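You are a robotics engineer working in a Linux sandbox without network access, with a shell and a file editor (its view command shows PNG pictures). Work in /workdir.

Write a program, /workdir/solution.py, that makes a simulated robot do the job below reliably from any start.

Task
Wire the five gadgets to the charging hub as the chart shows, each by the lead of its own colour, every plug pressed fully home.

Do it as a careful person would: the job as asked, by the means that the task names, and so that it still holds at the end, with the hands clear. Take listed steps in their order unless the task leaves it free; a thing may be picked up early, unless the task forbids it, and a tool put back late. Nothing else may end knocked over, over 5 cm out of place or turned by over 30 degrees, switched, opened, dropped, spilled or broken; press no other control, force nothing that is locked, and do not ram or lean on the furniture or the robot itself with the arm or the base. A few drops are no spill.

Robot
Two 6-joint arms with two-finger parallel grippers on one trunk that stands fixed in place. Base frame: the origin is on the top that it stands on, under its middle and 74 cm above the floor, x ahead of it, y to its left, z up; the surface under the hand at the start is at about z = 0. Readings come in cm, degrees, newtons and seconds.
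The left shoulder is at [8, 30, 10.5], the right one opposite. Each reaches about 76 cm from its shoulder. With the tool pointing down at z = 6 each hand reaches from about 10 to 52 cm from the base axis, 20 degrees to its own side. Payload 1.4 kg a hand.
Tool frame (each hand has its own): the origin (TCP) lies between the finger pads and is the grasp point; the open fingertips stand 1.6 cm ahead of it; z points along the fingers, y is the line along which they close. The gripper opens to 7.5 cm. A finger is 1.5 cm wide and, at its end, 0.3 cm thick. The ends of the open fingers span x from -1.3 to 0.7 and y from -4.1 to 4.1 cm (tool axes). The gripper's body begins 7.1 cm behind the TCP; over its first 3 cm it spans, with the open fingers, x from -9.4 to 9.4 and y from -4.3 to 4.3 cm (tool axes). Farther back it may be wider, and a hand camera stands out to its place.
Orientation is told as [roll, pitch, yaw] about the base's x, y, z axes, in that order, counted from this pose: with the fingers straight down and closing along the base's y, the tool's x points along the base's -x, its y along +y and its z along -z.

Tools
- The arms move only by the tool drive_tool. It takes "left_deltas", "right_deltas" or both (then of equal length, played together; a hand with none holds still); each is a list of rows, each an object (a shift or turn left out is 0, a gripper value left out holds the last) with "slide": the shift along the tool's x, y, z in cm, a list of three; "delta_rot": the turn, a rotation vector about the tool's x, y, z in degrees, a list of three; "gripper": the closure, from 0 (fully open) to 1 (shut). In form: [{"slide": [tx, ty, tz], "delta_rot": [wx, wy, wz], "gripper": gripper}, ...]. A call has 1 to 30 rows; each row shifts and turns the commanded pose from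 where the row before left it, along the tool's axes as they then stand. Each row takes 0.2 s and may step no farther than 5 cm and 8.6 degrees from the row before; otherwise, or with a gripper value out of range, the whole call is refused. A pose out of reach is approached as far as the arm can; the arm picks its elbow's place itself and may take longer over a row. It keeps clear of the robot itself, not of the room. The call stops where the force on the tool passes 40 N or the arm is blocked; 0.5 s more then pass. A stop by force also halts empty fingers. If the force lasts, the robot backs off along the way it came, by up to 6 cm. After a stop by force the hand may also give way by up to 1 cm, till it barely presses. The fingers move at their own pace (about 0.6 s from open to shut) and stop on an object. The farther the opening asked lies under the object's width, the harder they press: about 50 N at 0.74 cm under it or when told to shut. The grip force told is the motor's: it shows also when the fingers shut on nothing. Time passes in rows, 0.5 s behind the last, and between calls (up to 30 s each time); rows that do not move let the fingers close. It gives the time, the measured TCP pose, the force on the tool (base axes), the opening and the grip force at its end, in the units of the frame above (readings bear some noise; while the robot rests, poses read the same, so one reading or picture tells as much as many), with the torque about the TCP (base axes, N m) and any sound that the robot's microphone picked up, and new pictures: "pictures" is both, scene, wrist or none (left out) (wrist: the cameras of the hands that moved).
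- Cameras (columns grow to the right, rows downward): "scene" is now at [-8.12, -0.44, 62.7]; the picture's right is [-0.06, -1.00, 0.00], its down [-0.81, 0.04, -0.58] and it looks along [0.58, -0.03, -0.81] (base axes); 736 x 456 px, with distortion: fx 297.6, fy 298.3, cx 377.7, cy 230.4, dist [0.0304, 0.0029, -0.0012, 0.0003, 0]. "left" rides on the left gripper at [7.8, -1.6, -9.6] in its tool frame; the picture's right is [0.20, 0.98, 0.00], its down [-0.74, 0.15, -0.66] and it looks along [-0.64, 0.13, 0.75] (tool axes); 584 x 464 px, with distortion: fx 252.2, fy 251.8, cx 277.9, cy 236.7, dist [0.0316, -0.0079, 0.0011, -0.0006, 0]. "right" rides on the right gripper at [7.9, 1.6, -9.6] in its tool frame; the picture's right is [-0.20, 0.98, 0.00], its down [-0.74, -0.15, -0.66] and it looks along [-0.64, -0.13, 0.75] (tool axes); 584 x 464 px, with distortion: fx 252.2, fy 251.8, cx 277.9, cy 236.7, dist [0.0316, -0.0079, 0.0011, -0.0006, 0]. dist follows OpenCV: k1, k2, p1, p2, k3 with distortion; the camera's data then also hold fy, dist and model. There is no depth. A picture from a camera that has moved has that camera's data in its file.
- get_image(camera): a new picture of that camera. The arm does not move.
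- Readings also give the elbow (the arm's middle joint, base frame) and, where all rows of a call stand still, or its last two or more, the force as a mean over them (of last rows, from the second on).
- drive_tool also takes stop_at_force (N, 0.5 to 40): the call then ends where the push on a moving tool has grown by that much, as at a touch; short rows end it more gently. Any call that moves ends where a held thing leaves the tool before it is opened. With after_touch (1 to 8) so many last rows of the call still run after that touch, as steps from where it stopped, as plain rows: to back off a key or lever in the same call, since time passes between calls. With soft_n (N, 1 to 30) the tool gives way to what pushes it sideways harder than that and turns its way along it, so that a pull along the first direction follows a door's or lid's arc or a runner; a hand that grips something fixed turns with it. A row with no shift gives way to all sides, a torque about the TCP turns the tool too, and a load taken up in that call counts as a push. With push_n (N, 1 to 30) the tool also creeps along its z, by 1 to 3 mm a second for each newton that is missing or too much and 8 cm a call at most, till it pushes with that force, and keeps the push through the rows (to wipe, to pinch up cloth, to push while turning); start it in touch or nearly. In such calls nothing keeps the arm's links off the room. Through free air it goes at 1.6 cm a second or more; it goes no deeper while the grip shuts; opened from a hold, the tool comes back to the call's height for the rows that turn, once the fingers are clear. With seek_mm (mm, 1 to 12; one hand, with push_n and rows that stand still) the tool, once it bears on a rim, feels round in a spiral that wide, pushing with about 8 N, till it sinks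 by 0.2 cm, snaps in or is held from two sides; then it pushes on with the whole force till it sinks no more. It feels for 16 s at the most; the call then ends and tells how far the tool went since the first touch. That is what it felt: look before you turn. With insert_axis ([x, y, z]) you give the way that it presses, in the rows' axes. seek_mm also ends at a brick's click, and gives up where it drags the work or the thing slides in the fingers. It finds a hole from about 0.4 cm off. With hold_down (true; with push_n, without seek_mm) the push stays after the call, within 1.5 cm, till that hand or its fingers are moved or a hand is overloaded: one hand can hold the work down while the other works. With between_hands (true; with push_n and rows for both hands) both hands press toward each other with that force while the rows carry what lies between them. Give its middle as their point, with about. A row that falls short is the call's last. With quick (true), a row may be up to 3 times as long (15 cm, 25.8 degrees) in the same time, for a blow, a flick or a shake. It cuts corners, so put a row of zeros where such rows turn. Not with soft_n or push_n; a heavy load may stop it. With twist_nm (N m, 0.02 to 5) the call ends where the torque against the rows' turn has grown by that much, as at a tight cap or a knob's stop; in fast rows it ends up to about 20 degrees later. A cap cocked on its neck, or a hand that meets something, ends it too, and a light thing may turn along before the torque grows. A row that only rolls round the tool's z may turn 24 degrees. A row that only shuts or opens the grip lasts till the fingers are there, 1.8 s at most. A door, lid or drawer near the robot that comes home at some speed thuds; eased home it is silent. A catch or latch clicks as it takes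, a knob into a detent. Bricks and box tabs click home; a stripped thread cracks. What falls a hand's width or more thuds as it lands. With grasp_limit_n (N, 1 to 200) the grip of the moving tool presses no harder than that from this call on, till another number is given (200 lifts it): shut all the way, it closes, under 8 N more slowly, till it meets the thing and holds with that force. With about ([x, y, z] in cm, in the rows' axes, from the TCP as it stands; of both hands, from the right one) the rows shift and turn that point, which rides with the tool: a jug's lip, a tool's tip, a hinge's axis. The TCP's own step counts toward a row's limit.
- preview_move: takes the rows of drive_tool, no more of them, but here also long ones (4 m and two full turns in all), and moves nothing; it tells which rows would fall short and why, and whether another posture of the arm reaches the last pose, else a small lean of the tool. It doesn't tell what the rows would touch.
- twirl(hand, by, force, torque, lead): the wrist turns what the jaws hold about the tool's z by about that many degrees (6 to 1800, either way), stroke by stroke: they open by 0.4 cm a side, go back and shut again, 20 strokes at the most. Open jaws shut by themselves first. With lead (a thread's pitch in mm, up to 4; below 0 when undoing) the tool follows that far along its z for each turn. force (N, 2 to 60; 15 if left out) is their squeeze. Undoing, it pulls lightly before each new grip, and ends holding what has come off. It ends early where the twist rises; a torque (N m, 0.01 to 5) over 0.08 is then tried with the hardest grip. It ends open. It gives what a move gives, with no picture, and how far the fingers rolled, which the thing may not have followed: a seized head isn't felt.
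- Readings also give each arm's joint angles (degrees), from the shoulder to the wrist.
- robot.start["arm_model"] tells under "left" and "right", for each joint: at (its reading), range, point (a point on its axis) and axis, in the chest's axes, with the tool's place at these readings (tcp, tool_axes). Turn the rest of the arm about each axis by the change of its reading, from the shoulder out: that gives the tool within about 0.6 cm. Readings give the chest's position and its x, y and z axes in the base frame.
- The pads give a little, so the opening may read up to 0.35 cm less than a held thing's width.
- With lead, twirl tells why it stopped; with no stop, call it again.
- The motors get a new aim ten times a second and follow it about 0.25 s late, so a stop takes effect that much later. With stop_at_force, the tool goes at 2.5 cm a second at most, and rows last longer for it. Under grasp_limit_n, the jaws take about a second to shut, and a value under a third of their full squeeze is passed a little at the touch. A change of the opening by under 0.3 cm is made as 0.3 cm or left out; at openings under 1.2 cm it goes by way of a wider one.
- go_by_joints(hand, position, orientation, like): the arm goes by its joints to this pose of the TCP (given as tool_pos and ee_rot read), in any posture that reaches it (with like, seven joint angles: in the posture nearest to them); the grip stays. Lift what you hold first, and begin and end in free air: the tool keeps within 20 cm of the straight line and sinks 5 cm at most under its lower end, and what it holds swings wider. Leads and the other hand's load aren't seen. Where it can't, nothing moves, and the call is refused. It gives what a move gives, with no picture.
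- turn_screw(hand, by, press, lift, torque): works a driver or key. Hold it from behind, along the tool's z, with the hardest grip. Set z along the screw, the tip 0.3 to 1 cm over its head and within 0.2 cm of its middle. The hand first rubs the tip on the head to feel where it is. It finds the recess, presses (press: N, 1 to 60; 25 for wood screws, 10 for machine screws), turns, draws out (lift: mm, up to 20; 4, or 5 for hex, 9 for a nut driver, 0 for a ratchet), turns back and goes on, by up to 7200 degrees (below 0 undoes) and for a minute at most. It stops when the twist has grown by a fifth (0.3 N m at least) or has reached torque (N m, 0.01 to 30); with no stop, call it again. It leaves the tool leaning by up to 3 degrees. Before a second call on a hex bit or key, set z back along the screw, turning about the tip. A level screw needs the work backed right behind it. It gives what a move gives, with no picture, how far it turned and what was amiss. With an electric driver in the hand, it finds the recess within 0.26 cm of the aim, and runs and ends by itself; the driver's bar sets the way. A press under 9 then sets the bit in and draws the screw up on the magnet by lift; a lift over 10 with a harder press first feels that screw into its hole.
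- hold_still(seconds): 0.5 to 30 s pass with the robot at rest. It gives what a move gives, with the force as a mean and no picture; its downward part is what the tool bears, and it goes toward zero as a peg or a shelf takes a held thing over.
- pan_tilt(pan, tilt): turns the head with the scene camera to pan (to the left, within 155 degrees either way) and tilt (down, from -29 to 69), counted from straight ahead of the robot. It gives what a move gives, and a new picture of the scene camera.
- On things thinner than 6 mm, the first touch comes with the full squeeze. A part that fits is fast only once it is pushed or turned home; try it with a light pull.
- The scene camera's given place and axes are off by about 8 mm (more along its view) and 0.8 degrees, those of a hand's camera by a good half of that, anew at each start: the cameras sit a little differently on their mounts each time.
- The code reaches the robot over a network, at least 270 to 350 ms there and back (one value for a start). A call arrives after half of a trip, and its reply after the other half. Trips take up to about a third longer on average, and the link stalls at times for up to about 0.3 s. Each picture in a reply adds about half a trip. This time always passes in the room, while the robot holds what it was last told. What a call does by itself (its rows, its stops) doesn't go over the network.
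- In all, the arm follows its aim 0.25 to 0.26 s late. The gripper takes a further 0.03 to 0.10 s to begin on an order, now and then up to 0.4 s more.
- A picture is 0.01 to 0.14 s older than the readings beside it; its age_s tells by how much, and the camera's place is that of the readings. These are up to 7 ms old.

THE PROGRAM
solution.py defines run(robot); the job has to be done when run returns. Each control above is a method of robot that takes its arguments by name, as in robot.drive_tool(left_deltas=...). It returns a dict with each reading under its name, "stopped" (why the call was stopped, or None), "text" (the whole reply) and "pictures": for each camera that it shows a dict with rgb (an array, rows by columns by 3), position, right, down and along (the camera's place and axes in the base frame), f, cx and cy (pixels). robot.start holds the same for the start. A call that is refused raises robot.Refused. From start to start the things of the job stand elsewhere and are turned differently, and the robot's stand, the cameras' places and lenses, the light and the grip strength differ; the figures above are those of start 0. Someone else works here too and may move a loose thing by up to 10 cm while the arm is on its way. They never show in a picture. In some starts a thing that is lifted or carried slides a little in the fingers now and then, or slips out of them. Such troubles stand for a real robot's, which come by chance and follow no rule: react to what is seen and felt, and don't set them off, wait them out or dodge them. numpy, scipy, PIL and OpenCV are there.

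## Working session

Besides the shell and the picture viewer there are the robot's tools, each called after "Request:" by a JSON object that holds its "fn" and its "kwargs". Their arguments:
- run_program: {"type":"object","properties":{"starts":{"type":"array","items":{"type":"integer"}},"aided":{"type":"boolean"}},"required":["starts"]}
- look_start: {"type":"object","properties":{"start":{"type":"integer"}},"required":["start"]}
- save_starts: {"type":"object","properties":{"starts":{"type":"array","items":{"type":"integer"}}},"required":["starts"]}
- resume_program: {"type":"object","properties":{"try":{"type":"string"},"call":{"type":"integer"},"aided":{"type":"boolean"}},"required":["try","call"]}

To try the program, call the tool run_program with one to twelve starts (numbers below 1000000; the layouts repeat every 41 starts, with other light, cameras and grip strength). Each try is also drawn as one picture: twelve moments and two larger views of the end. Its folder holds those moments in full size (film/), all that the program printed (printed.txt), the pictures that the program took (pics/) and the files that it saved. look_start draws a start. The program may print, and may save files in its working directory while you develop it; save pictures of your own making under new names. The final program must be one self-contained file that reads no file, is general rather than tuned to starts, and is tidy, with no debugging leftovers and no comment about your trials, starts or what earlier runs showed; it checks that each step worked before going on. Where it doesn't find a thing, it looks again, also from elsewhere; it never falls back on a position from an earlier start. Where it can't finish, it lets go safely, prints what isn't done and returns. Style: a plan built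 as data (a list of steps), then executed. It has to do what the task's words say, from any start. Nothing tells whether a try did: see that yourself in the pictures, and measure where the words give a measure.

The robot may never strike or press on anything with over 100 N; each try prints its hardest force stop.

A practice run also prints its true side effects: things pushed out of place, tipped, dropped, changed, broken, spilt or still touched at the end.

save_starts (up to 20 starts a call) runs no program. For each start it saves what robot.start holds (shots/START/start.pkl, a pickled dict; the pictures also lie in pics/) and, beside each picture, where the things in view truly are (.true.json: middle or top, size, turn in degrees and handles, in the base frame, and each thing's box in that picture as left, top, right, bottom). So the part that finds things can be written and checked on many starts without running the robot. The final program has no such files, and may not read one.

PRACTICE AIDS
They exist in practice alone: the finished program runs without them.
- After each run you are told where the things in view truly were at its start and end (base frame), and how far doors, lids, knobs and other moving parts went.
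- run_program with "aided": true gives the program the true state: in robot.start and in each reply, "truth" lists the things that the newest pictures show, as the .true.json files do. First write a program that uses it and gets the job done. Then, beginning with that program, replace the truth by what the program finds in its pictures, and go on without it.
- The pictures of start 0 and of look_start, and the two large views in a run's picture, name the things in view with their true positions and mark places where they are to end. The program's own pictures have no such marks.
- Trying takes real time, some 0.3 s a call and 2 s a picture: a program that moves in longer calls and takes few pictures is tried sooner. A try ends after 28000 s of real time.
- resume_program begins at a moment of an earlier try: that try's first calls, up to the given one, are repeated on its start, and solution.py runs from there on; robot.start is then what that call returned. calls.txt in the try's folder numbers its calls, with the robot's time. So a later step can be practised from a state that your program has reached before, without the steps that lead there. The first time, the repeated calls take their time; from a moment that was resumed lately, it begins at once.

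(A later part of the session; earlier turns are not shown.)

```bash
cd /workdir && ls && wc -l parts/*.py
```

```text
F0.pkl
V0.pkl
__pycache__
build.py
cal0.pkl
cal0.py
calls.pkl
dbg.py
devhead.py
devlib.py
ds.py
e1.py
e2.py
e3.py
e4.py
e5.py
e6.py
e7.py
ed.py
ev.py
faces.py
fake.py
final.py
fiterr.py
gauge2.py
geo.py
hubs.pkl
hv.py
kin.py
last.py
lay.py
lay2.py
lg.py
log.txt
mont.py
parts
pics
prog.py
res.sh
runs
sfm.py
shots
show.sh
solution.py
start0
t.py
t1.py
t2.py
t_cal.py
t_chk.py
t_close.py
t_face.py
t_g.py
t_held.py
t_hub.py
t_plan.py
t_reach.py
t_res.py
t_sur.py
t_tab.py
t_tip.py
t_trace.py
t_tug.py
t_val.py
t_why.py
tips.py
tr.py
v
x.py
    23 parts/p0_head.py
   177 parts/p1_kin.py
   184 parts/p2_view.py
   356 parts/p3_things.py
   122 parts/p4_faces.py
   271 parts/p5_motion.py
   153 parts/p6_station.py
   248 parts/p7_gadgets.py
   554 parts/p8_plugs.py
    73 parts/p9_run.py
  2161 total
```

```bash
cd /workdir && cat parts/p8_plugs.py | head -520
```

```text
# ---------------------------------------------------------------- plugging in

ENDS = ("hub", "gadget")
PLUG_TILT = 42
HOVER = 6.5
CARRY = 3.5
STAND_OFF = 6.5
LOOK_RISE = 5.5  # from this far above its socket, the face shows below the fingers
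BY_HANDLE = 1.35  # how far behind the front of its handle a plug is taken
FIRM_TILT = 55  # a flatter hand presses harder for the same load on the wrist
FEEL = 2.5
CROWDED = 0.35
WRIST_LAG = 27.0  # the robot takes an arm for blocked when a joint lags much more than this
SEARCH = ((0, 0), (0, 0), (0, -0.3), (0, 0.3), (0.3, 0), (-0.3, 0), (0, -0.6), (0, 0.6), (0, 0))


def other_end(end):
    return ENDS[end == ENDS[0]]


def plug_shape(colour, end):
    return PLUGS["wide" if end == "hub" else GADGETS[colour].socket]


def plug_hold(heading=0, tilt=PLUG_TILT, lean=0, back=BY_HANDLE):
    """The tool's pose in a lying plug's frame, with the fingertips on the table on either side of it."""
    axes = rx(lean) @ aim(heading, tilt)
    return -back * along(0) - 0.75 * along(heading) + 0.012 * abs(lean) * UP - axes @ FINGER_HEEL, axes


def plugs_in(station):
    return [station.socket(*plug)[2] + block(-4.0, 0, 2.0, -0.7, 0.7) for plug in station.plugged]


def fixed_solids(station, colour=None):
    """The hub, the gadgets and the plugs that are in.  Feet before which a plug of this colour shows are left out."""
    things = [("white", HUB, station.hub), *((name, GADGETS[name], pose) for name, pose in station.gadgets.items())]
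    return [np.maximum(body_hull(body, pose), [-np.inf, -np.inf, 1.6 if colour and name in unlike(colour) else 0])
            for name, body, pose in things] + plugs_in(station)


def free_plugs(station, colour, scene):
    """The poses of a lead's loose plugs in a head view, by their ends."""
    view, hidden, shares = scene
    ends = [end for end in ENDS if (colour, end) not in station.plugged]
    if not ends:
        return {}
    found = find_plugs(view, shares, colour, plug_shape(colour, ends[-1]), hidden | covered(view, fixed_solids(station, colour), 1),
                       (0, rail_x(station.hub)), (station.hub[1] - 52, station.wall), 0.2, 5)
    note("  plugs", colour, [(s.pose.round(1).tolist(), round(float(s.quality), 2), round(float(s.breadth), 2)) for s in found])  #DEV
    found = [sighting for sighting in found if sighting.quality > 0.35][:len(ends)]
    if station.second_look and station.second_look[0] == colour:
        closer = station.second_look[1]
        found = [replace(s, pose=closer.pose) if distance(s.middle, closer.middle) < 1.3 else s for s in found]
    found.sort(key=lambda sighting: -sighting.breadth)
    if len(found) < len(ends):
        ends = ends[::-1] if found and found[0].breadth < 1.5 else ends
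    for known_colour, known_end, place in station.identified:
        for sighting, end in zip(found, ends):
            if known_colour == colour and distance(sighting.pose, place) < 1.5 and end != known_end:
                ends = ends[::-1]
                break
    return {end: sighting.pose for end, sighting in zip(ends, found)}


def unlike(colour):
    """The colours that cannot be taken for this one: the rim of a blue thing on wood looks white."""
    return set(TINTS) - ({"blue", "white"} if colour in ("blue", "white") else {colour})


def clutter(station, colour, poses):
    """How much of other things, or of the robot, shows round a plug of this colour at each of these poses."""
    view, hidden, shares = station.scene
    things = np.max([hidden.astype(np.float32), *(shares[name + " cord"] for name in TINTS if name != colour)], 0)
    beside = np.array([(x, y, 0.3) for x in np.arange(-3.6, 1, 0.6) for y in np.arange(-1.8, 1.9, 0.6)])
    return ramp(view.sample(np.array([placed(beside, pose) for pose in poses]), things, outside=1).max(-1), 0.3, 0.7)


def crowding(station, colour, pose, back=BY_HANDLE, breadth=2.0):
    """How much lies where the fingers would come down to take a plug or a cord this far behind a pose."""
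    view, _, shares = station.scene
    things = covered(view, fixed_solids(station), 1)

    def most(colours, ys):
        grid = plane_grid(placed(np.array([-back, 0, 0.3]), pose), along(pose[2]), along(pose[2] + 90),
                          np.linspace(-1.0, 0.8, 7), np.r_[ys, -ys])
        return np.sort(view.sample(grid, np.max([shares[name] for name in colours], 0) * ~things), None)[-2]

    return max(0.6 * most([name + " cord" for name in unlike(colour)], np.linspace(0, breadth / 2 + 0.7, 6)),
               most(TINTS, breadth / 2 + np.array([0.65, 0.85])))


def trace_lead(station, colour, start):
    """Follows a lead through the head view from a pose on it for as long as it shows.  Gives a pose for every cm."""
    view, hidden, shares = station.scene
    cord = shares[colour + " cord"] * ~(hidden | covered(view, fixed_solids(station, colour), 1))
    turns = np.array([kink + bend * np.arange(14) / 4 for kink in range(-24, 25, 6) for bend in range(-18, 19, 6)])
    arcs = np.cumsum([[along(angle) / 4 for angle in row] for row in turns], 1) + 0.2 * UP
    trace = [start]
    while len(trace) < 1.4 * GADGETS[colour].lead:
        scores = view.sample(placed(arcs, trace[-1]), cord).mean(1) - 0.002 * abs(turns).mean(1)
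        best = scores.argmax()
        if scores[best] < 0.35:
            break
        trace.append(np.r_[placed(arcs[best, 3], trace[-1])[:2], trace[-1][2] + turns[best, 4]])
    return np.array(trace)


def lead_from(station, colour, end):
    """The course of a lead from one of its plugs, lying or plugged in."""
    if (colour, end) not in station.plugged:
        pose = station.loose[colour][end]
        return trace_lead(station, colour, pose - 3.2 * along(pose[2]) + [0, 0, 180])
    _, pose, socket = station.socket(colour, end)
    view = station.scene[0]
    rear = view.on_level(view.project(socket - 3.6 * along(pose[2])), 0.2)[0]
    return trace_lead(station, colour, np.r_[rear[:2], pose[2] + 180])


def facing(socket, heading, held, gap, across=0.0, rise=0.0):
    """The tool's pose that holds the front of a plug's handle this far before a socket."""
    axes = rz(heading) @ held[1].T
    return socket + rz(heading) @ [-gap, across, rise] - axes @ held[0], axes


def held_as_planned(shape, tilt=PLUG_TILT):
    place, axes = plug_hold(0, tilt)
    return (shape.height / 2 * UP - place) @ axes, axes.T


def viewpoint(arm, socket, heading, held):
    """A pose before a socket with the plug's nose down, so that the hand's camera sees it against the table."""
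    far = ramp(distance(socket, arm_base(arm.hand)), 54, 59)
    position, axes = facing(socket, heading, (held[0], held[1] @ ry(-18)), STAND_OFF, 0, 0.5)
    return position + 4 * far * along(bearing(arm_base(arm.hand) - socket)), axes


def can_take(arm, pose, hold, room, slack=0):
    return arm.reaches([tool_at(pose + [0, 0, twist], hold, rise) for twist in {-slack, slack} for rise in (0, HOVER)],
                       room, 0.2, 3.0)


def arms_for_socket(station, colour, end):
    _, pose, socket = station.socket(colour, end)
    held = held_as_planned(plug_shape(colour, end))
    poses = [facing(socket, pose[2], held, gap, 0, rise) for gap, rise in ((0.5, 0), (STAND_OFF, 0), (STAND_OFF, LOOK_RISE))]
    return [arm for arm in sorted(station.arms, key=lambda arm: distance(arm_base(arm.hand), socket))
            if arm.reaches(poses + [viewpoint(arm, socket, pose[2], held)], station.room(), -0.3, 2.0)]


def look_closely(station, arm, colour, shape, pose):
    """Checks with the hand's camera that a plug still lies there, and gives its pose more exactly."""
    view, hidden = arm.look()
    middle = placed(np.array([-BY_HANDLE, 0, 0]), pose)
    shares = colour_shares(view, middle, 14)
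    found = find_plugs(view, shares, colour, shape, hidden | covered(view, fixed_solids(station, colour)),
                       (middle[0] - 4.5, middle[0] + 4.5), (middle[1] - 4.5, middle[1] + 4.5), 0.1, 3)
    note("close look", pose, [(np.round(s.pose - pose, 2).tolist(), round(float(s.quality), 2), round(float(s.breadth), 2)) for s in found])  #DEV
    found = [sighting for sighting in found if sighting.quality > 0.3 and distance(sighting.middle, middle) < 1.5]
    for sighting in found:
        if abs(wrap(sighting.pose[2] - pose[2])) < 25:
            # The hand's slanting view is sure across its line of sight; along it, the head's steep one is better.
            sight_line = along(bearing(middle - view.position))
            return sighting.pose - 0.75 * np.clip((sighting.pose - pose) @ sight_line, -0.8, 0.8) * sight_line
    if found and not station.second_look:
        station.second_look = colour, found[0]
        raise Trouble(f"the {colour} plug points another way than it seemed")
    handle = covered(view, [placed(plug_solids(shape)[0], pose)]) & ~hidden
    note("  colour there", handle.sum(), shares[colour][handle].mean() if handle.any() else None)  #DEV
    if handle.sum() > 50 and shares[colour][handle].mean() < 0.2:
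        raise Trouble(f"the {colour} plug is no longer where it was")
    return pose


def pinch(arm, pose, hold, width):
    """Sets the fingertips on the table on either side of something so wide and shuts them."""
    arm.settle(*tool_at(pose, hold, 1.6), within=0.12, step=2.0)
    arm.move(*tool_at(pose, hold, -0.25), push=(0 * UP, FINGER_HEEL), step=0.7)
    if abs(hold[1][2, 1]) > 0.05:  # a leaning hand stands on one finger and has to sink as it closes
        arm.move(*tool_at(pose, hold, -0.6), push=(0 * UP, FINGER_HEEL), opening=width + 0.4, still=3)
    arm.station.second_look = None
    note("down", arm.pose[0] - tool_at(pose, hold)[0], arm.force)  #DEV
    arm.grip(0)
    note("width", arm.opening, width)  #DEV


def take_plug(station, arm, colour, end, pose, hold):
    """Looks at a lying plug from close by and grips it."""
    shape = plug_shape(colour, end)
    arm.travel(arm.model.joints(*tool_at(pose, hold, HOVER)), station.room(), opening=shape.width + 1.5, look=True)
    pinch(arm, look_closely(station, arm, colour, shape, pose), hold, shape.width)
    if arm.opening < 0.6:
        raise Trouble(f"the fingers missed the {colour} plug")


def holds_flat(station, arm, colour, end, pose):
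    """Whether the fingers have closed on the two edges of this plug's handle.  They also tell the two ends apart."""
    other = other_end(end)
    misfit = {name: abs(arm.opening + 0.1 - plug_shape(colour, name).width) for name in ENDS}
    if misfit[other] < 0.12 and (colour, other) not in station.plugged:
        station.identified.append((colour, other, pose))
        raise Trouble(f"this is the {colour} plug for the {other}")
    return misfit[end] < 0.2


def grips(station, pose, back, leans):
    """The arms and holds with which a plug or a cord can be taken, the handiest first."""
    room = station.room(floor=-5)
    for lean, tilt, heading, arm in itertools.product(leans, (PLUG_TILT, 20, 0), (0, 180), station.arms):
        hold = plug_hold(heading, tilt, lean, back)
        if can_take(arm, pose, hold, room, 3):
            yield arm, hold


def relay_goals(station, colour, end, pose):
    """Poses on the way to its socket at which a plug may be laid down, the best first."""
    socket, other = station.socket(colour, end)[2], other_end(end)
    goals = np.array(list(itertools.product(np.arange(station.hub[0] - 12, 11, -3), pose[1] + np.arange(-36, 37, 3),
                                            np.arange(-75, 76, 15))))
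    cost = (0.6 * np.hypot(*(goals - pose).T[:2]) + 0.6 * np.hypot(*(goals - socket).T[:2]) + 0.08 * abs(goals[:, 2])
            + 0.04 * abs(wrap(goals[:, 2] - pose[2])) + 30 * clutter(station, colour, goals))
    if (colour, other) in station.plugged:
        cost += 3 * np.maximum(np.hypot(*(goals - station.socket(colour, other)[2]).T[:2]) - 0.75 * GADGETS[colour].lead, 0)
    elif other in station.loose[colour]:
        cost += 4 * np.maximum(6 - np.hypot(*(goals - station.loose[colour][other]).T[:2]), 0)
    return goals[np.argsort(cost)]


def plan_relay(station, colour, end, pose, holds):
    """A way to lay a plug where an arm that reaches its socket can take it from behind, or None."""
    room, takers = station.room(floor=-5), arms_for_socket(station, colour, end)
    for goal in relay_goals(station, colour, end, pose)[:1500] if holds else ():
        sprung = goal + [0, 0, 0.3 * wrap(pose[2] - goal[2])]  # the springy lead turns its plug part of the way back
        behind = goal - 5 * along(goal[2])
        if any(can_take(arm, sprung, plug_hold(), room, 18) for arm in takers):
            for arm, hold in holds:
                if can_take(arm, goal, hold, room) and can_take(arm, behind, hold, room):
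                    if arm.level_route(tool_at(pose, hold, CARRY), tool_at(behind, hold, 2), room, 2.0, (0,)):
                        return arm, hold, behind, goal
    return None


def carry_plug(station, arm, goal):
    position, axes = arm.pose
    lifted = position + max(CARRY + 1.7 - position[2], 0) * UP, axes
    path = arm.level_route(lifted, goal, station.room(), arm.opening, (0, 4))
    if path is None:
        raise Trouble(f"the {arm.hand} arm has no low way for the plug")
    arm.follow((arm.straight(lifted) or []) + path, step=2.5, look=True)


def lay_down(station, colour, end, arm, hold, behind, goal):
    """Carries a gripped plug to its goal, coming from behind so that the lead lies straight."""
    carry_plug(station, arm, tool_at(behind, hold, 2))
    arm.move(*tool_at(goal, hold, 1.2), step=1.5)
    arm.move(*tool_at(goal, hold, 0.1), step=1.0)
    arm.grip(plug_shape(colour, end).width + 1.5)
    arm.move(*tool_at(goal, hold, HOVER), step=2.0)


def relay(station, colour, end, pose, leans):
    """Lays a plug down anew, clear of other things and pointing toward the sockets.  Gives False if no arm can."""
    plan = plan_relay(station, colour, end, pose, list(itertools.islice(grips(station, pose, BY_HANDLE, leans), 8)))
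    if plan:
        note("RELAY", colour, end, pose, plan[3], plan[0].hand, plan[1][0], plan[1][1][:, 2])  #DEV
        take_plug(station, plan[0], colour, end, pose, plan[1])
        lay_down(station, colour, end, *plan)
    return bool(plan)


def pulls(station, colour, end, pose, spot):
    """Shifts of a spot on the cord that would bring the plug at this pose into the open, the best first."""
    shifts = np.array([length * along(heading) for length in (6, 10, 14) for heading in range(0, 360, 20)])
    if (colour, other_end(end)) in station.plugged:
        anchor = station.socket(colour, other_end(end))[2]
        slack = max(0.8 * GADGETS[colour].lead - distance(spot, pose), distance(spot, anchor))
        shifts = shifts[np.hypot(*(spot + shifts - anchor).T[:2]) < slack]
    places = pose + shifts
    cost = (np.maximum(abs(places[:, 0] - station.hub[0] + 18) - 4, 0) + 0.25 * abs(places[:, 1] - station.socket(colour, end)[2][1])
            + 1.5 * np.maximum(shifts @ along(spot[2]) + 3, 0) + 10 * clutter(station, colour, places))
    return shifts[np.argsort(cost)][:8]


def draw_cord(station, colour, end, pose, cord):
    """Draws the part of a lead at this pose into the open by one of these spots on its cord.  Gives False if no arm can."""
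    room = station.room(floor=-5)
    for spot in (spot for spot in cord if crowding(station, colour, spot, 0, 0.6) < CROWDED):
        holds = list(grips(station, spot, 0, (0,)))[::-1]
        for shift, (arm, hold) in itertools.product(pulls(station, colour, end, pose, spot) if holds else (), holds):
            path = arm.straight(tool_at(spot + shift, hold, 1.2), tool_at(spot, hold, 1.2))
            if arm.is_clear(path, room, 0.2, 1.0) and can_take(arm, spot + shift, hold, room):
                note("TUG", colour, end, pose, spot, shift, arm.hand, hold[1][:, 2])  #DEV
                arm.travel(arm.model.joints(*tool_at(spot, hold, HOVER)), station.room(), opening=2.0)
                pinch(arm, spot, hold, 0.4)
                arm.follow(path + arm.straight(tool_at(spot + shift, hold, 0.2), tool_at(spot + shift, hold, 1.2)), step=1.0)
                arm.grip(2.0)
                arm.move(*tool_at(spot + shift, hold, HOVER), step=2.0)
                return True
    return False


def tug(station, colour, end):
    """Draws a plug that cannot be seen or gripped into the open by its cord.  Gives False if no arm can."""
    other = other_end(end)
    if end in station.loose[colour]:
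        return draw_cord(station, colour, end, station.loose[colour][end], (lead_from(station, colour, end) + [0, 0, 180])[2:22])
    if other in station.loose[colour] or (colour, other) in station.plugged:
        cord = lead_from(station, colour, other)[:5:-1]
        return len(cord) > 2 and draw_cord(station, colour, end, cord[0] + 6 * along(cord[0][2]), cord[2:22])
    return False


def clear_way(station, boxes):
    """Draws a loose lead out of these boxes on the table.  Gives False if there is none that can be."""
    for colour in GADGETS:
        for end, pose in station.loose[colour].items():
            lead = np.vstack([pose, pose - 2 * along(pose[2]), lead_from(station, colour, end) + [0, 0, 180]])
            gaps = Room.gaps(np.c_[lead[:, :2], np.zeros((len(lead), 2))], boxes).min(1)
            worst = np.argmax(gaps < 0.4)
            if gaps[worst] < 0.4 and draw_cord(station, colour, end, lead[worst], lead[max(worst, 4):][:20]):
                return True
    return False


class Fitting:
    """A plug in the hand before its socket."""

    def __init__(self, station, arm, colour, end):
        self.station, self.arm, self.colour = station, arm, colour
        self.shape = plug_shape(colour, end)
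        self.body, self.pose, self.socket = station.socket(colour, end)
        self.heading = self.pose[2]
        self.held = held_as_planned(self.shape, tilt_of(arm.pose[1]))
        self.bias = np.zeros(2)  # by how much the tip comes to rest beside its aim
        self.snaps_before = station.snaps

    @property
    def plug(self):
        position, axes = self.arm.pose
        return position + axes @ self.held[0], axes @ self.held[1]

    @property
    def tip(self):
        """Where the metal tip is from the socket's mouth: inward, to the left and up."""
        place, axes = self.plug
        return (place + self.shape.tip * axes[:, 0] - self.socket) @ rz(self.heading)

    @property
    def snapped(self):
        return self.station.snaps > self.snaps_before

    @property
    def gives_way(self):
        """Whether the tip has gone deeper than the socket is, so that the gadget must be sliding."""
        return self.tip[0] > self.shape.tip + 1.2

    @property
    def lookout(self):
        return self.tool(self.shape.tip - STAND_OFF, (0, LOOK_RISE))

    def tool(self, depth, offset=(0, 0)):
        return facing(self.socket, self.heading, self.held, self.shape.tip - depth, *offset)

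    def command(self, depth, offset, force):
        """The joint command that puts the tip there and pushes straight inward with this force."""
        q = self.arm.model.joints(*self.tool(depth, offset - self.bias))
        if q is None:
            raise Trouble(f"the {self.arm.hand} arm cannot reach the socket")
        return q + self.arm.middle_lead + self.arm.model.lead_for_force(q, force * along(self.heading), self.held[0])

    def check_grip(self):
        if abs(self.arm.opening + 0.1 - self.shape.width) > 0.25:
            raise Trouble(f"the {self.colour} plug has slipped")

    def see_plug(self):
        self.check_grip()
        view, _ = self.arm.look()
        place, fit = find_held(view, colour_shares(view, self.socket - [10, 0, 0], 12), self.colour, self.shape, self.plug)
        if fit > 0.35:
            position, axes = self.arm.pose
            self.held = (place - position) @ axes, self.held[1]

    def see_socket(self, within):
        """Corrects the socket's place by the lettering round it; False if that is not seen so near its supposed place."""
        view, hidden = self.arm.look()
        place, axes = self.plug
        plugs = [place + block(-3.6, 0, self.shape.width, -0.6, 0.6) @ axes.T, *plugs_in(self.station)]
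        shift, fit = find_face(view, hidden | covered(view, plugs, 1), self.body, self.pose)
        note("face", shift, round(float(fit), 2), self.tip)  #DEV
        if fit < 0.45 or np.hypot(*shift[1:]) > within:
            return False
        self.pose, self.socket = self.pose + shift * [1, 1, 0], self.socket + shift * [1, 1, 0]
        self.socket[2] = SOCKET_HEIGHT + shift[2]
        return True

    def touch(self):
        """Sets the tip on the face just above the socket, which tells how deep the plug sits in the fingers."""
        self.arm.move(*self.tool(-1.5), step=1.5, look=True)
        self.see_socket(0.5)
        self.arm.move(*self.tool(-0.4, (0, 0.45)), step=0.8)
        self.arm.drive([self.command(0, np.array([0, 0.45]), FEEL)], step=0.5)
        for _ in range(3):
            if self.arm.exerted(along(self.heading), self.held[0]) > 0.6 * FEEL:
                break
            self.arm.drive([self.command(self.tip[0] + 0.2, np.array([0, 0.45]), FEEL)], step=0.5)
        self.arm.drive([self.command(self.tip[0], np.array([0, 0.55]), FEEL)], step=0.5, look=True)
        self.see_socket(0.4)
        note("touch", self.tip, self.arm.force)  #DEV
        if abs(self.tip[0]) > 1.3:
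            raise Trouble(f"the {self.colour} plug does not meet the {self.body.name} where it should")
        self.held = self.held[0] - self.tip[0] * self.held[1][:, 0], self.held[1]

    def find_mouth(self):
        """Rubs the tip over the face in shrinking circles till it sinks in or no longer follows the circles' centre."""
        last_aim, last_tip = np.zeros(2), np.full(2, np.inf)
        for centre in np.array(SEARCH, float):
            circles = [centre + radius * along(60 * k)[:2] for k, radius in enumerate(np.linspace(0.9, 0.25, 24))]
            self.arm.drive([self.command(0, offset, FEEL) for offset in (*circles, centre)], step=0)
            note("spiral", centre, self.bias, self.tip, self.arm.force)  #DEV
            caught = distance(centre - self.bias, last_aim) > 0.25 and distance(self.tip[1:], last_tip) < 0.08
            if self.tip[0] > 0.1 or caught:
                return
            last_aim, last_tip = centre - self.bias, self.tip[1:]
            self.bias += 0.8 * (self.tip[1:] - centre)

    def press(self):
        """Presses harder and harder, with a wiggle against jamming, till the plug snaps home."""
        per_newton = abs(self.arm.model.lead_for_force(self.arm.q, along(self.heading), self.held[0])).max()
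        hardest = min((WRIST_LAG - 1) / per_newton, 28)
        centre, last = 0.5 * self.tip[1:], FEEL
        for force in (11, 17, hardest, hardest):
            depth = self.tip[0] + 0.02 * (force - last) + 0.1
            self.arm.drive([self.command(depth, centre + 0.5 * along(60 * k)[:2], min(last + 1.5 * k, force))
                            for k in range(12)] + [self.command(depth, centre, force)], step=0)
            note("press", round(force, 1), self.tip, self.arm.force, self.snapped)  #DEV
            last = force
            if self.snapped or self.gives_way:
                break
        self.arm.drive([self.command(self.tip[0] - 0.025 * last, centre, FEEL)], step=2.0)
        note("eased", self.tip, self.arm.force)  #DEV

    def regrip(self):
        """Takes a plug that sticks in its socket anew, with a flatter hand and more of the fingers on it."""
        depth, offset = self.tip[0], self.tip[1:]
        self.arm.drive([self.command(depth, offset + self.bias, 0)], opening=self.shape.width + 0.8, still=2)
        axes = aim(0, FIRM_TILT)
        self.held = (np.array([1.75, 0, 0.9]) + axes @ FINGER_HEEL) @ axes, axes.T
        self.arm.settle(*self.tool(depth, offset), within=0.12, step=1.0)
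        self.arm.grip(0)
        self.check_grip()

    def withdraw(self):
        self.arm.drive([self.command(0, self.tip[1:], -12 if self.tip[0] > 0.2 else 0), self.command(-2, np.zeros(2), 0)], step=1.5)
        self.arm.move(*self.tool(-STAND_OFF), step=1.5)

    def release(self):
        self.arm.drive([self.command(self.tip[0], self.tip[1:] + self.bias, 0)], opening=self.shape.width + 1.2, still=3)
        position, axes = self.arm.pose
        lifted = position + 3 * UP - 0.5 * along(self.heading), axes
        self.arm.follow(self.arm.straight(lifted) + self.arm.straight((position + 7 * UP - 4 * along(self.heading), axes), lifted),
                        step=1.5)


def insert(station, arm, colour, end):
    fitting = Fitting(station, arm, colour, end)
    carry_plug(station, arm, fitting.lookout)
    if not fitting.see_socket(1.4):
        raise Trouble(f"the {fitting.body.name} is no longer where it was")
    arm.move(*viewpoint(arm, fitting.socket, fitting.heading, fitting.held), step=2.0, look=True)
    fitting.see_plug()
    with contextlib.suppress(Trouble):
        fitting.touch()
        fitting.find_mouth()
        fitting.press()
        if not (fitting.snapped or fitting.gives_way) and fitting.tip[0] > 0.2:
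            fitting.regrip()
            fitting.press()
    if not fitting.snapped:
        fitting.withdraw()
        raise Trouble(f"the {colour} plug does not go into the {fitting.body.name}")
    station.plugged.append((colour, end))
    fitting.release()


def press_again(station, colour, end):
    """Takes a plug in its socket once more and presses it.  Gives False if it is not there."""
    station.survey()
    for arm in arms_for_socket(station, colour, end)[:1]:
        fitting = Fitting(station, arm, colour, end)
        arm.travel(arm.model.joints(*fitting.lookout), station.room(), opening=fitting.shape.width + 1.2, look=True)
        fitting.see_socket(1.4)
        for rise in (2.5, 0):
            arm.settle(*fitting.tool(fitting.shape.tip - 0.4, (0, rise)), within=0.12, step=1.5)
        arm.grip(0)
        note("AGAIN", colour, end, arm.opening)  #DEV
        there = arm.opening > 0.8
        if there:
            with contextlib.suppress(Trouble):
                fitting.press()
        fitting.release()
        return there
    return True


def survey_plugs(station):
    station.survey()
    station.loose = {colour: free_plugs(station, colour, station.scene) for colour in GADGETS}


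def connect(station, colour, end):
    """Plugs one end of a lead into its socket; if need be, the plug is first laid where it can be taken from behind."""
    tugs = 0
    for _ in range(6):
        survey_plugs(station)
        moved = end == "gadget" and not stands_at(station, colour, slots(station)[colour], 1.5)
        if moved or not arms_for_socket(station, colour, end):
            with contextlib.suppress(Trouble):
                stand_gadgets(station)
```

```bash
cd /workdir && sed -n 520,560p parts/p8_plugs.py; cat parts/p9_run.py; cat parts/p0_head.py; cat parts/p6_station.py
```

```text
                stand_gadgets(station)
            station.let_go()
            survey_plugs(station)
        pose, arms = station.loose[colour].get(end), arms_for_socket(station, colour, end)
        if not arms:
            raise Trouble(f"no arm gets at the {end}'s socket for the {colour} lead")
        if pose is not None: note("crowding", round(float(crowding(station, colour, pose)), 2))  #DEV
        if (pose is None or crowding(station, colour, pose) > CROWDED and tugs < 2) and tug(station, colour, end):
            tugs += 1
            continue
        if pose is None:
            raise Trouble(f"the {colour} plug for the {end} is nowhere to be seen")
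        arm = next((arm for arm in arms if can_take(arm, pose, plug_hold(), station.room(floor=-5), 4)), None)
        if arm is None:
            if relay(station, colour, end, pose, (0, 9, -9)) or tug(station, colour, end) or relay(station, colour, end, pose, (17, -17)):
                continue
            raise Trouble(f"no hand can get at the {colour} plug")
        note("TAKE", colour, end, pose, arm.hand)  #DEV
        take_plug(station, arm, colour, end, pose, plug_hold())
        if holds_flat(station, arm, colour, end, pose):
            return insert(station, arm, colour, end)
        plan = plan_relay(station, colour, end, pose, [(arm, plug_hold())])
        if not plan:
            break
        lay_down(station, colour, end, *plan)
    raise Trouble(f"the {colour} plug does not lie as it should")


def check_plugs(station):
    """Every plug that goes home snaps and every one that comes loose pops: as many as were plugged in must be home."""
    for plug in station.plugged[::-1]:
        if station.snaps - station.pops < len(station.plugged) and not press_again(station, *plug):
            station.plugged.remove(plug)
    if station.snaps - station.pops < len(station.plugged):
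        raise Trouble("a plug was heard to come loose and has not snapped back")


# ---------------------------------------------------------------- the plan

@dataclass(frozen=True)
class Step:
    title: str
    action: object
    arguments: tuple = ()


PREPARATION = [Step("fold the arms out of the way", Station.fold_arms),
               Step("find the hub", Station.find_hub),
               Step("read the chart", Station.read_chart),
               Step("calibrate the arms", Station.calibrate),
               Step("find the gadgets and the leads", survey_plugs)]
ROUNDS = 3
TRIES = 2


def wiring_plan(station):
    """The steps that are still to do.  Leads whose plugs lie free come first, and of those the ones nearest to the sockets.

    Each lead is a springy hairpin.  Taking the plug on the sockets' side first opens it; the other would flip it over.
    """
    def rank(colour):
        poses = station.loose[colour].values()
        return (sum(crowding(station, colour, pose) > CROWDED for pose in poses) + 2 - len(poses),
                -max((pose[0] for pose in poses), default=0))

    plan = []
    for colour in sorted(GADGETS, key=rank):
        poses = station.loose[colour]
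        for end in sorted(ENDS, key=lambda end: -poses[end][0] if len(poses) == 2 else end == "hub"):
            if (colour, end) not in station.plugged:
                target = f"port {station.ports[colour]}" if end == "hub" else f"the {GADGETS[colour].name}"
                plan.append(Step(f"plug the {colour} lead into {target}", connect, (colour, end)))
    return plan


def works(station, step):
    """Runs a step.  After trouble the hands let go and it is tried again."""
    for _ in range(TRIES):
        try:
            note("STEP", step.title)  #DEV
            step.action(station, *step.arguments)
            return True
        except Trouble as trouble:
            print(f"Could not {step.title}: {trouble}.")
            note("TROUBLE", trouble)  #DEV
            station.let_go()
    return False


def wire(station):
    """Plans and runs the wiring, and anew for what is left.  Gives the steps that stay undone."""
    closing = [Step("check that every plug is home", check_plugs), Step("take the hands clear", survey_plugs)]
    for _ in range(ROUNDS):
        plan = [Step("stand the gadgets against the rail", stand_gadgets), *wiring_plan(station), *closing]
        failed = [step for step in plan if not works(station, step)]
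        undone = wiring_plan(station) + [step for step in failed if step in closing]
        if not undone:
            break
    return undone


def run(robot):
    station = Station(robot)
    if all(works(station, step) for step in PREPARATION):
        undone = [step.title for step in wire(station)]
    else:
        undone = ["wire the gadgets"]
    print("Not done: " + "; ".join(undone) if undone else "All five gadgets are wired to the hub.")
"""Wires five gadgets to a charging hub as the wall chart shows.

The head camera finds the chart, the hub, the gadgets and the plugs.  Both arms are calibrated
against what their own cameras see.  The gadgets are stood against the rail behind them, which
takes the push, and every plug is then picked up, lined up with its socket by the hand's camera
and pressed until it snaps home.  Lengths are in cm, angles in degrees, forces in newtons.
"""
import contextlib
import functools
import itertools
import re
from dataclasses import dataclass, replace

import cv2
import numpy as np
from PIL import Image, ImageDraw, ImageFont
from scipy.optimize import least_squares, minimize
from scipy.spatial.transform import Rotation


class Trouble(Exception):
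    """A step did not work; it may be tried again after a new look."""


# ---------------------------------------------------------------- the robot and what it knows

# Calibration poses: (swing from the hub's bearing, reach, height, heading against the swing, tilt).
TOUR = [(0, 26, 27, 0, 30), (-25, 32, 23, 35, 28), (0, 38, 23, 0, 22), (20, 33, 23, -35, 28), (10, 26, 20, -15, 35),
        (18, 24, 11, -45, 38), (0, 23, 9, 0, 42), (0, 23, 14, 0, 12), (-22, 24, 11, 45, 38), (-12, 28, 21, -15, 35),
        (8, 30, 31, 15, 48)]


class Station:
    def __init__(self, robot):
        self.robot, self.reply = robot, robot.start
        self.arms = [Arm(self, hand) for hand in SIDE]
        self.head = HeadModel()
        self.snaps, self.pops = 0, 0  # how often a plug was heard to go home and to come loose
        self.hub, self.wall, self.ports = None, None, None
        self.gadgets = {}  # colour -> pose
        self.measured = set()  # the gadgets whose pose was read off their lettering
        self.pushes = dict.fromkeys(GADGETS, 0)  # how often each was pushed against the rail
        self.plugged = []  # (colour, end), where the end is "hub" or "gadget"
        self.identified = []  # (colour, end, place) of plugs that the fingers have told apart
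        self.second_look = None  # (colour, sighting) of a plug that, from close by, lay otherwise than the head saw it
        self.loose = {}  # colour -> end -> pose of the plugs that lie on the table
        self.scene = None

    def call(self, name, **arguments):
        try:
            self.reply = getattr(self.robot, name)(**arguments)
        except self.robot.Refused as refusal:
            raise Trouble(f"the robot refused {name}: {refusal}") from refusal
        heard = " ".join(re.findall(r"heard: (.*)", self.reply["text"]))
        self.snaps, self.pops = self.snaps + heard.count("snap"), self.pops + heard.count("pop")
        return self.reply

    def other(self, arm):
        return self.arms[arm is self.arms[0]]

    def room(self, without=(), grow=0.0, **options):
        """The obstacles as they stand now, but for the gadgets of these colours."""
        rail = rail_x(self.hub)
        boxes = [box_round(HUB, self.hub, grow),
                 (rail + 0.5, self.hub[1], 0, 0.5 + grow, 50, RAIL_HEIGHT + grow),
                 (rail + 29, self.hub[1], 0, 5, 150, 100)]
        boxes += [(rail + front + 10, self.hub[1] - 4, 0, 10 + grow, 23 + grow, top) for front, top in ((4, 14), (9, 24), (14, 42))]
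        boxes += [box_round(GADGETS[colour], pose, grow) for colour, pose in self.gadgets.items() if colour not in without]
        return Room(tuple(boxes), self.wall - grow, **options)

    def head_view(self, pan, tilt):
        picture = self.call("pan_tilt", pan=float(pan), tilt=float(tilt))["pictures"]["scene"]
        return View(picture, self.head.camera(picture))

    def pan_to_hub(self):
        return bearing([self.hub[0] - 4, self.hub[1] - 4])

    def fold_arms(self):
        """Lifts both hands straight out from between the things and parks them."""
        for arm in self.arms:
            arm.drive([arm.q + [0, -20, 5, 0, 0, 0], READY])
            arm.fold()

    def find_hub(self):
        for pan in (self.reply["head pan, tilt"][0], 15, 45, -15):
            view = self.head_view(pan, 55)
            shares = colour_shares(view, view.on_level(view.lens[:2, 2], 0)[0], 30)
            self.hub = find_body(view, evidence(shares, "dark"), HUB, (35, 60), (-25, 65))
            if self.hub is not None:
                shift, fit = face_shift([(view, np.zeros(view.rgb.shape[:2], bool))], HUB_TOP, self.hub, 7, 7)
                self.hub += shift * (fit > 0.5)
                self.wall = find_wall(view, shares, self.hub)
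                return
        raise Trouble("the hub is nowhere to be seen")

    def read_chart(self):
        for swing, tilt in ((0, 30), (-12, 22), (12, 35)):
            view = self.head_view(self.pan_to_hub() + swing, tilt)
            self.ports = read_chart(view, colour_shares(view, self.hub, 30), self.hub)
            if self.ports:
                return
        raise Trouble("the chart cannot be read")

    def look_round(self, swing=0, tilt=55):
        """A head view, the pixels that the robot hides in it, and its colours."""
        view = self.head_view(self.pan_to_hub() + swing, tilt)
        robot = [drum(4.5, 0, 25), *(solid for arm in self.arms for solid in arm.solids(arm.q, arm.opening))]
        return view, covered(view, robot, 1), colour_shares(view, self.hub - [15, 0, 0], 25)

    def survey(self):
        """Parks the arms and finds the gadgets with the head camera."""
        for arm in self.arms:
            arm.park(self.room())
        snap(self)  #DEV
        for swing, tilt in ((0, 55), (-20, 48), (20, 48)):
            self.scene = view, hidden, shares = self.look_round(swing, tilt)
            found = {colour: find_gadget(view, shares, colour, self.hub) for colour in GADGETS}
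            if all(pose is not None for pose in found.values()):
                break
        self.gadgets.update({colour: pose for colour, pose in found.items() if pose is not None})
        if len(self.gadgets) < len(GADGETS):
            raise Trouble("a gadget is nowhere to be seen")
        self.measured = set()
        for colour, pose in self.gadgets.items():
            nearer = [placed(solid, place) for other, place in self.gadgets.items() if place[0] < pose[0] - 4
                      for solid in GADGETS[other].solids]
            pose, fit = locate(view, hidden | covered(view, nearer), GADGETS[colour], pose)
            note("  gadget", colour, pose, round(fit, 2), self.gadgets[colour] - pose)  #DEV
            if fit > 0.45:
                self.gadgets[colour] = pose
                self.measured.add(colour)

    def calibrate(self):
        """Shows each hand's camera the scene from many postures and fits the arms' errors to the pictures."""
        self.survey()
        room = self.room(grow=2.5, floor=2.5)
        pictures = [self.head_view(self.pan_to_hub() + swing, tilt).picture for swing, tilt in ((-20, 57), (0, 35), (15, 55))]
        shots = [(self.head, picture, picture) for picture in pictures]
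        for arm in self.arms:
            toward = np.clip(bearing(self.hub - arm_base(arm.hand)), -48, 48)
            for swing, reach, height, heading, tilt in TOUR:
                place = arm_base(arm.hand) * [1, 1, 0] + reach * along(toward + swing)
                goals = [arm.model.joints(place + (height + rise) * UP, aim(toward + swing + heading, tilt))
                         for rise in (0, 5, 10)]
                goals = [q for q in goals if q is not None and room.clearance(arm, q, OPENING) > 1.5]
                if goals:
                    arm.travel(goals[0], room, look=True)
                    shots.append((arm.model, arm.q, arm.look()[0].picture))
            arm.park(room)
        agreeing = calibrate(shots)
        note("calibrated", agreeing, *(m.errors for m in (self.head, *(a.model for a in self.arms))))  #DEV
        for arm in self.arms:
            if sum(count > 40 for count, shot in zip(agreeing, shots) if shot[0] is arm.model) < 5:
                raise Trouble(f"too few pictures of the {arm.hand} hand agree")
        views = [View(picture, model.camera(at)) for model, at, picture in shots]
        looks = [(view, np.zeros(view.rgb.shape[:2], bool)) for view in views if view.position[2] > 22]
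        shift, fit = face_shift(looks, HUB_TOP, self.hub, 7, 7)
        note("hub", self.hub + shift, shift, fit)  #DEV
        if fit < 0.25:
            raise Trouble("the hub's lettering cannot be made out")
        self.hub, self.wall = self.hub + shift, self.wall + shift[1]

    def let_go(self):
        """Sets down whatever a hand holds and lifts the hand clear."""
        for arm in self.arms:
            if not arm.parked and self.hub is not None:
                with contextlib.suppress(Trouble):
                    arm.let_go(self.room(floor=-5))

    def socket(self, colour, end):
        """The body that takes this end of a lead, its pose, and the socket's place."""
        if end == "hub":
            body, pose, offset = HUB, self.hub, PORT_OFFSETS[self.ports[colour]]
        else:
            body, pose, offset = GADGETS[colour], self.gadgets[colour], 0
        return body, pose, placed(np.array([-body.depth / 2, offset, SOCKET_HEIGHT]), pose)
```

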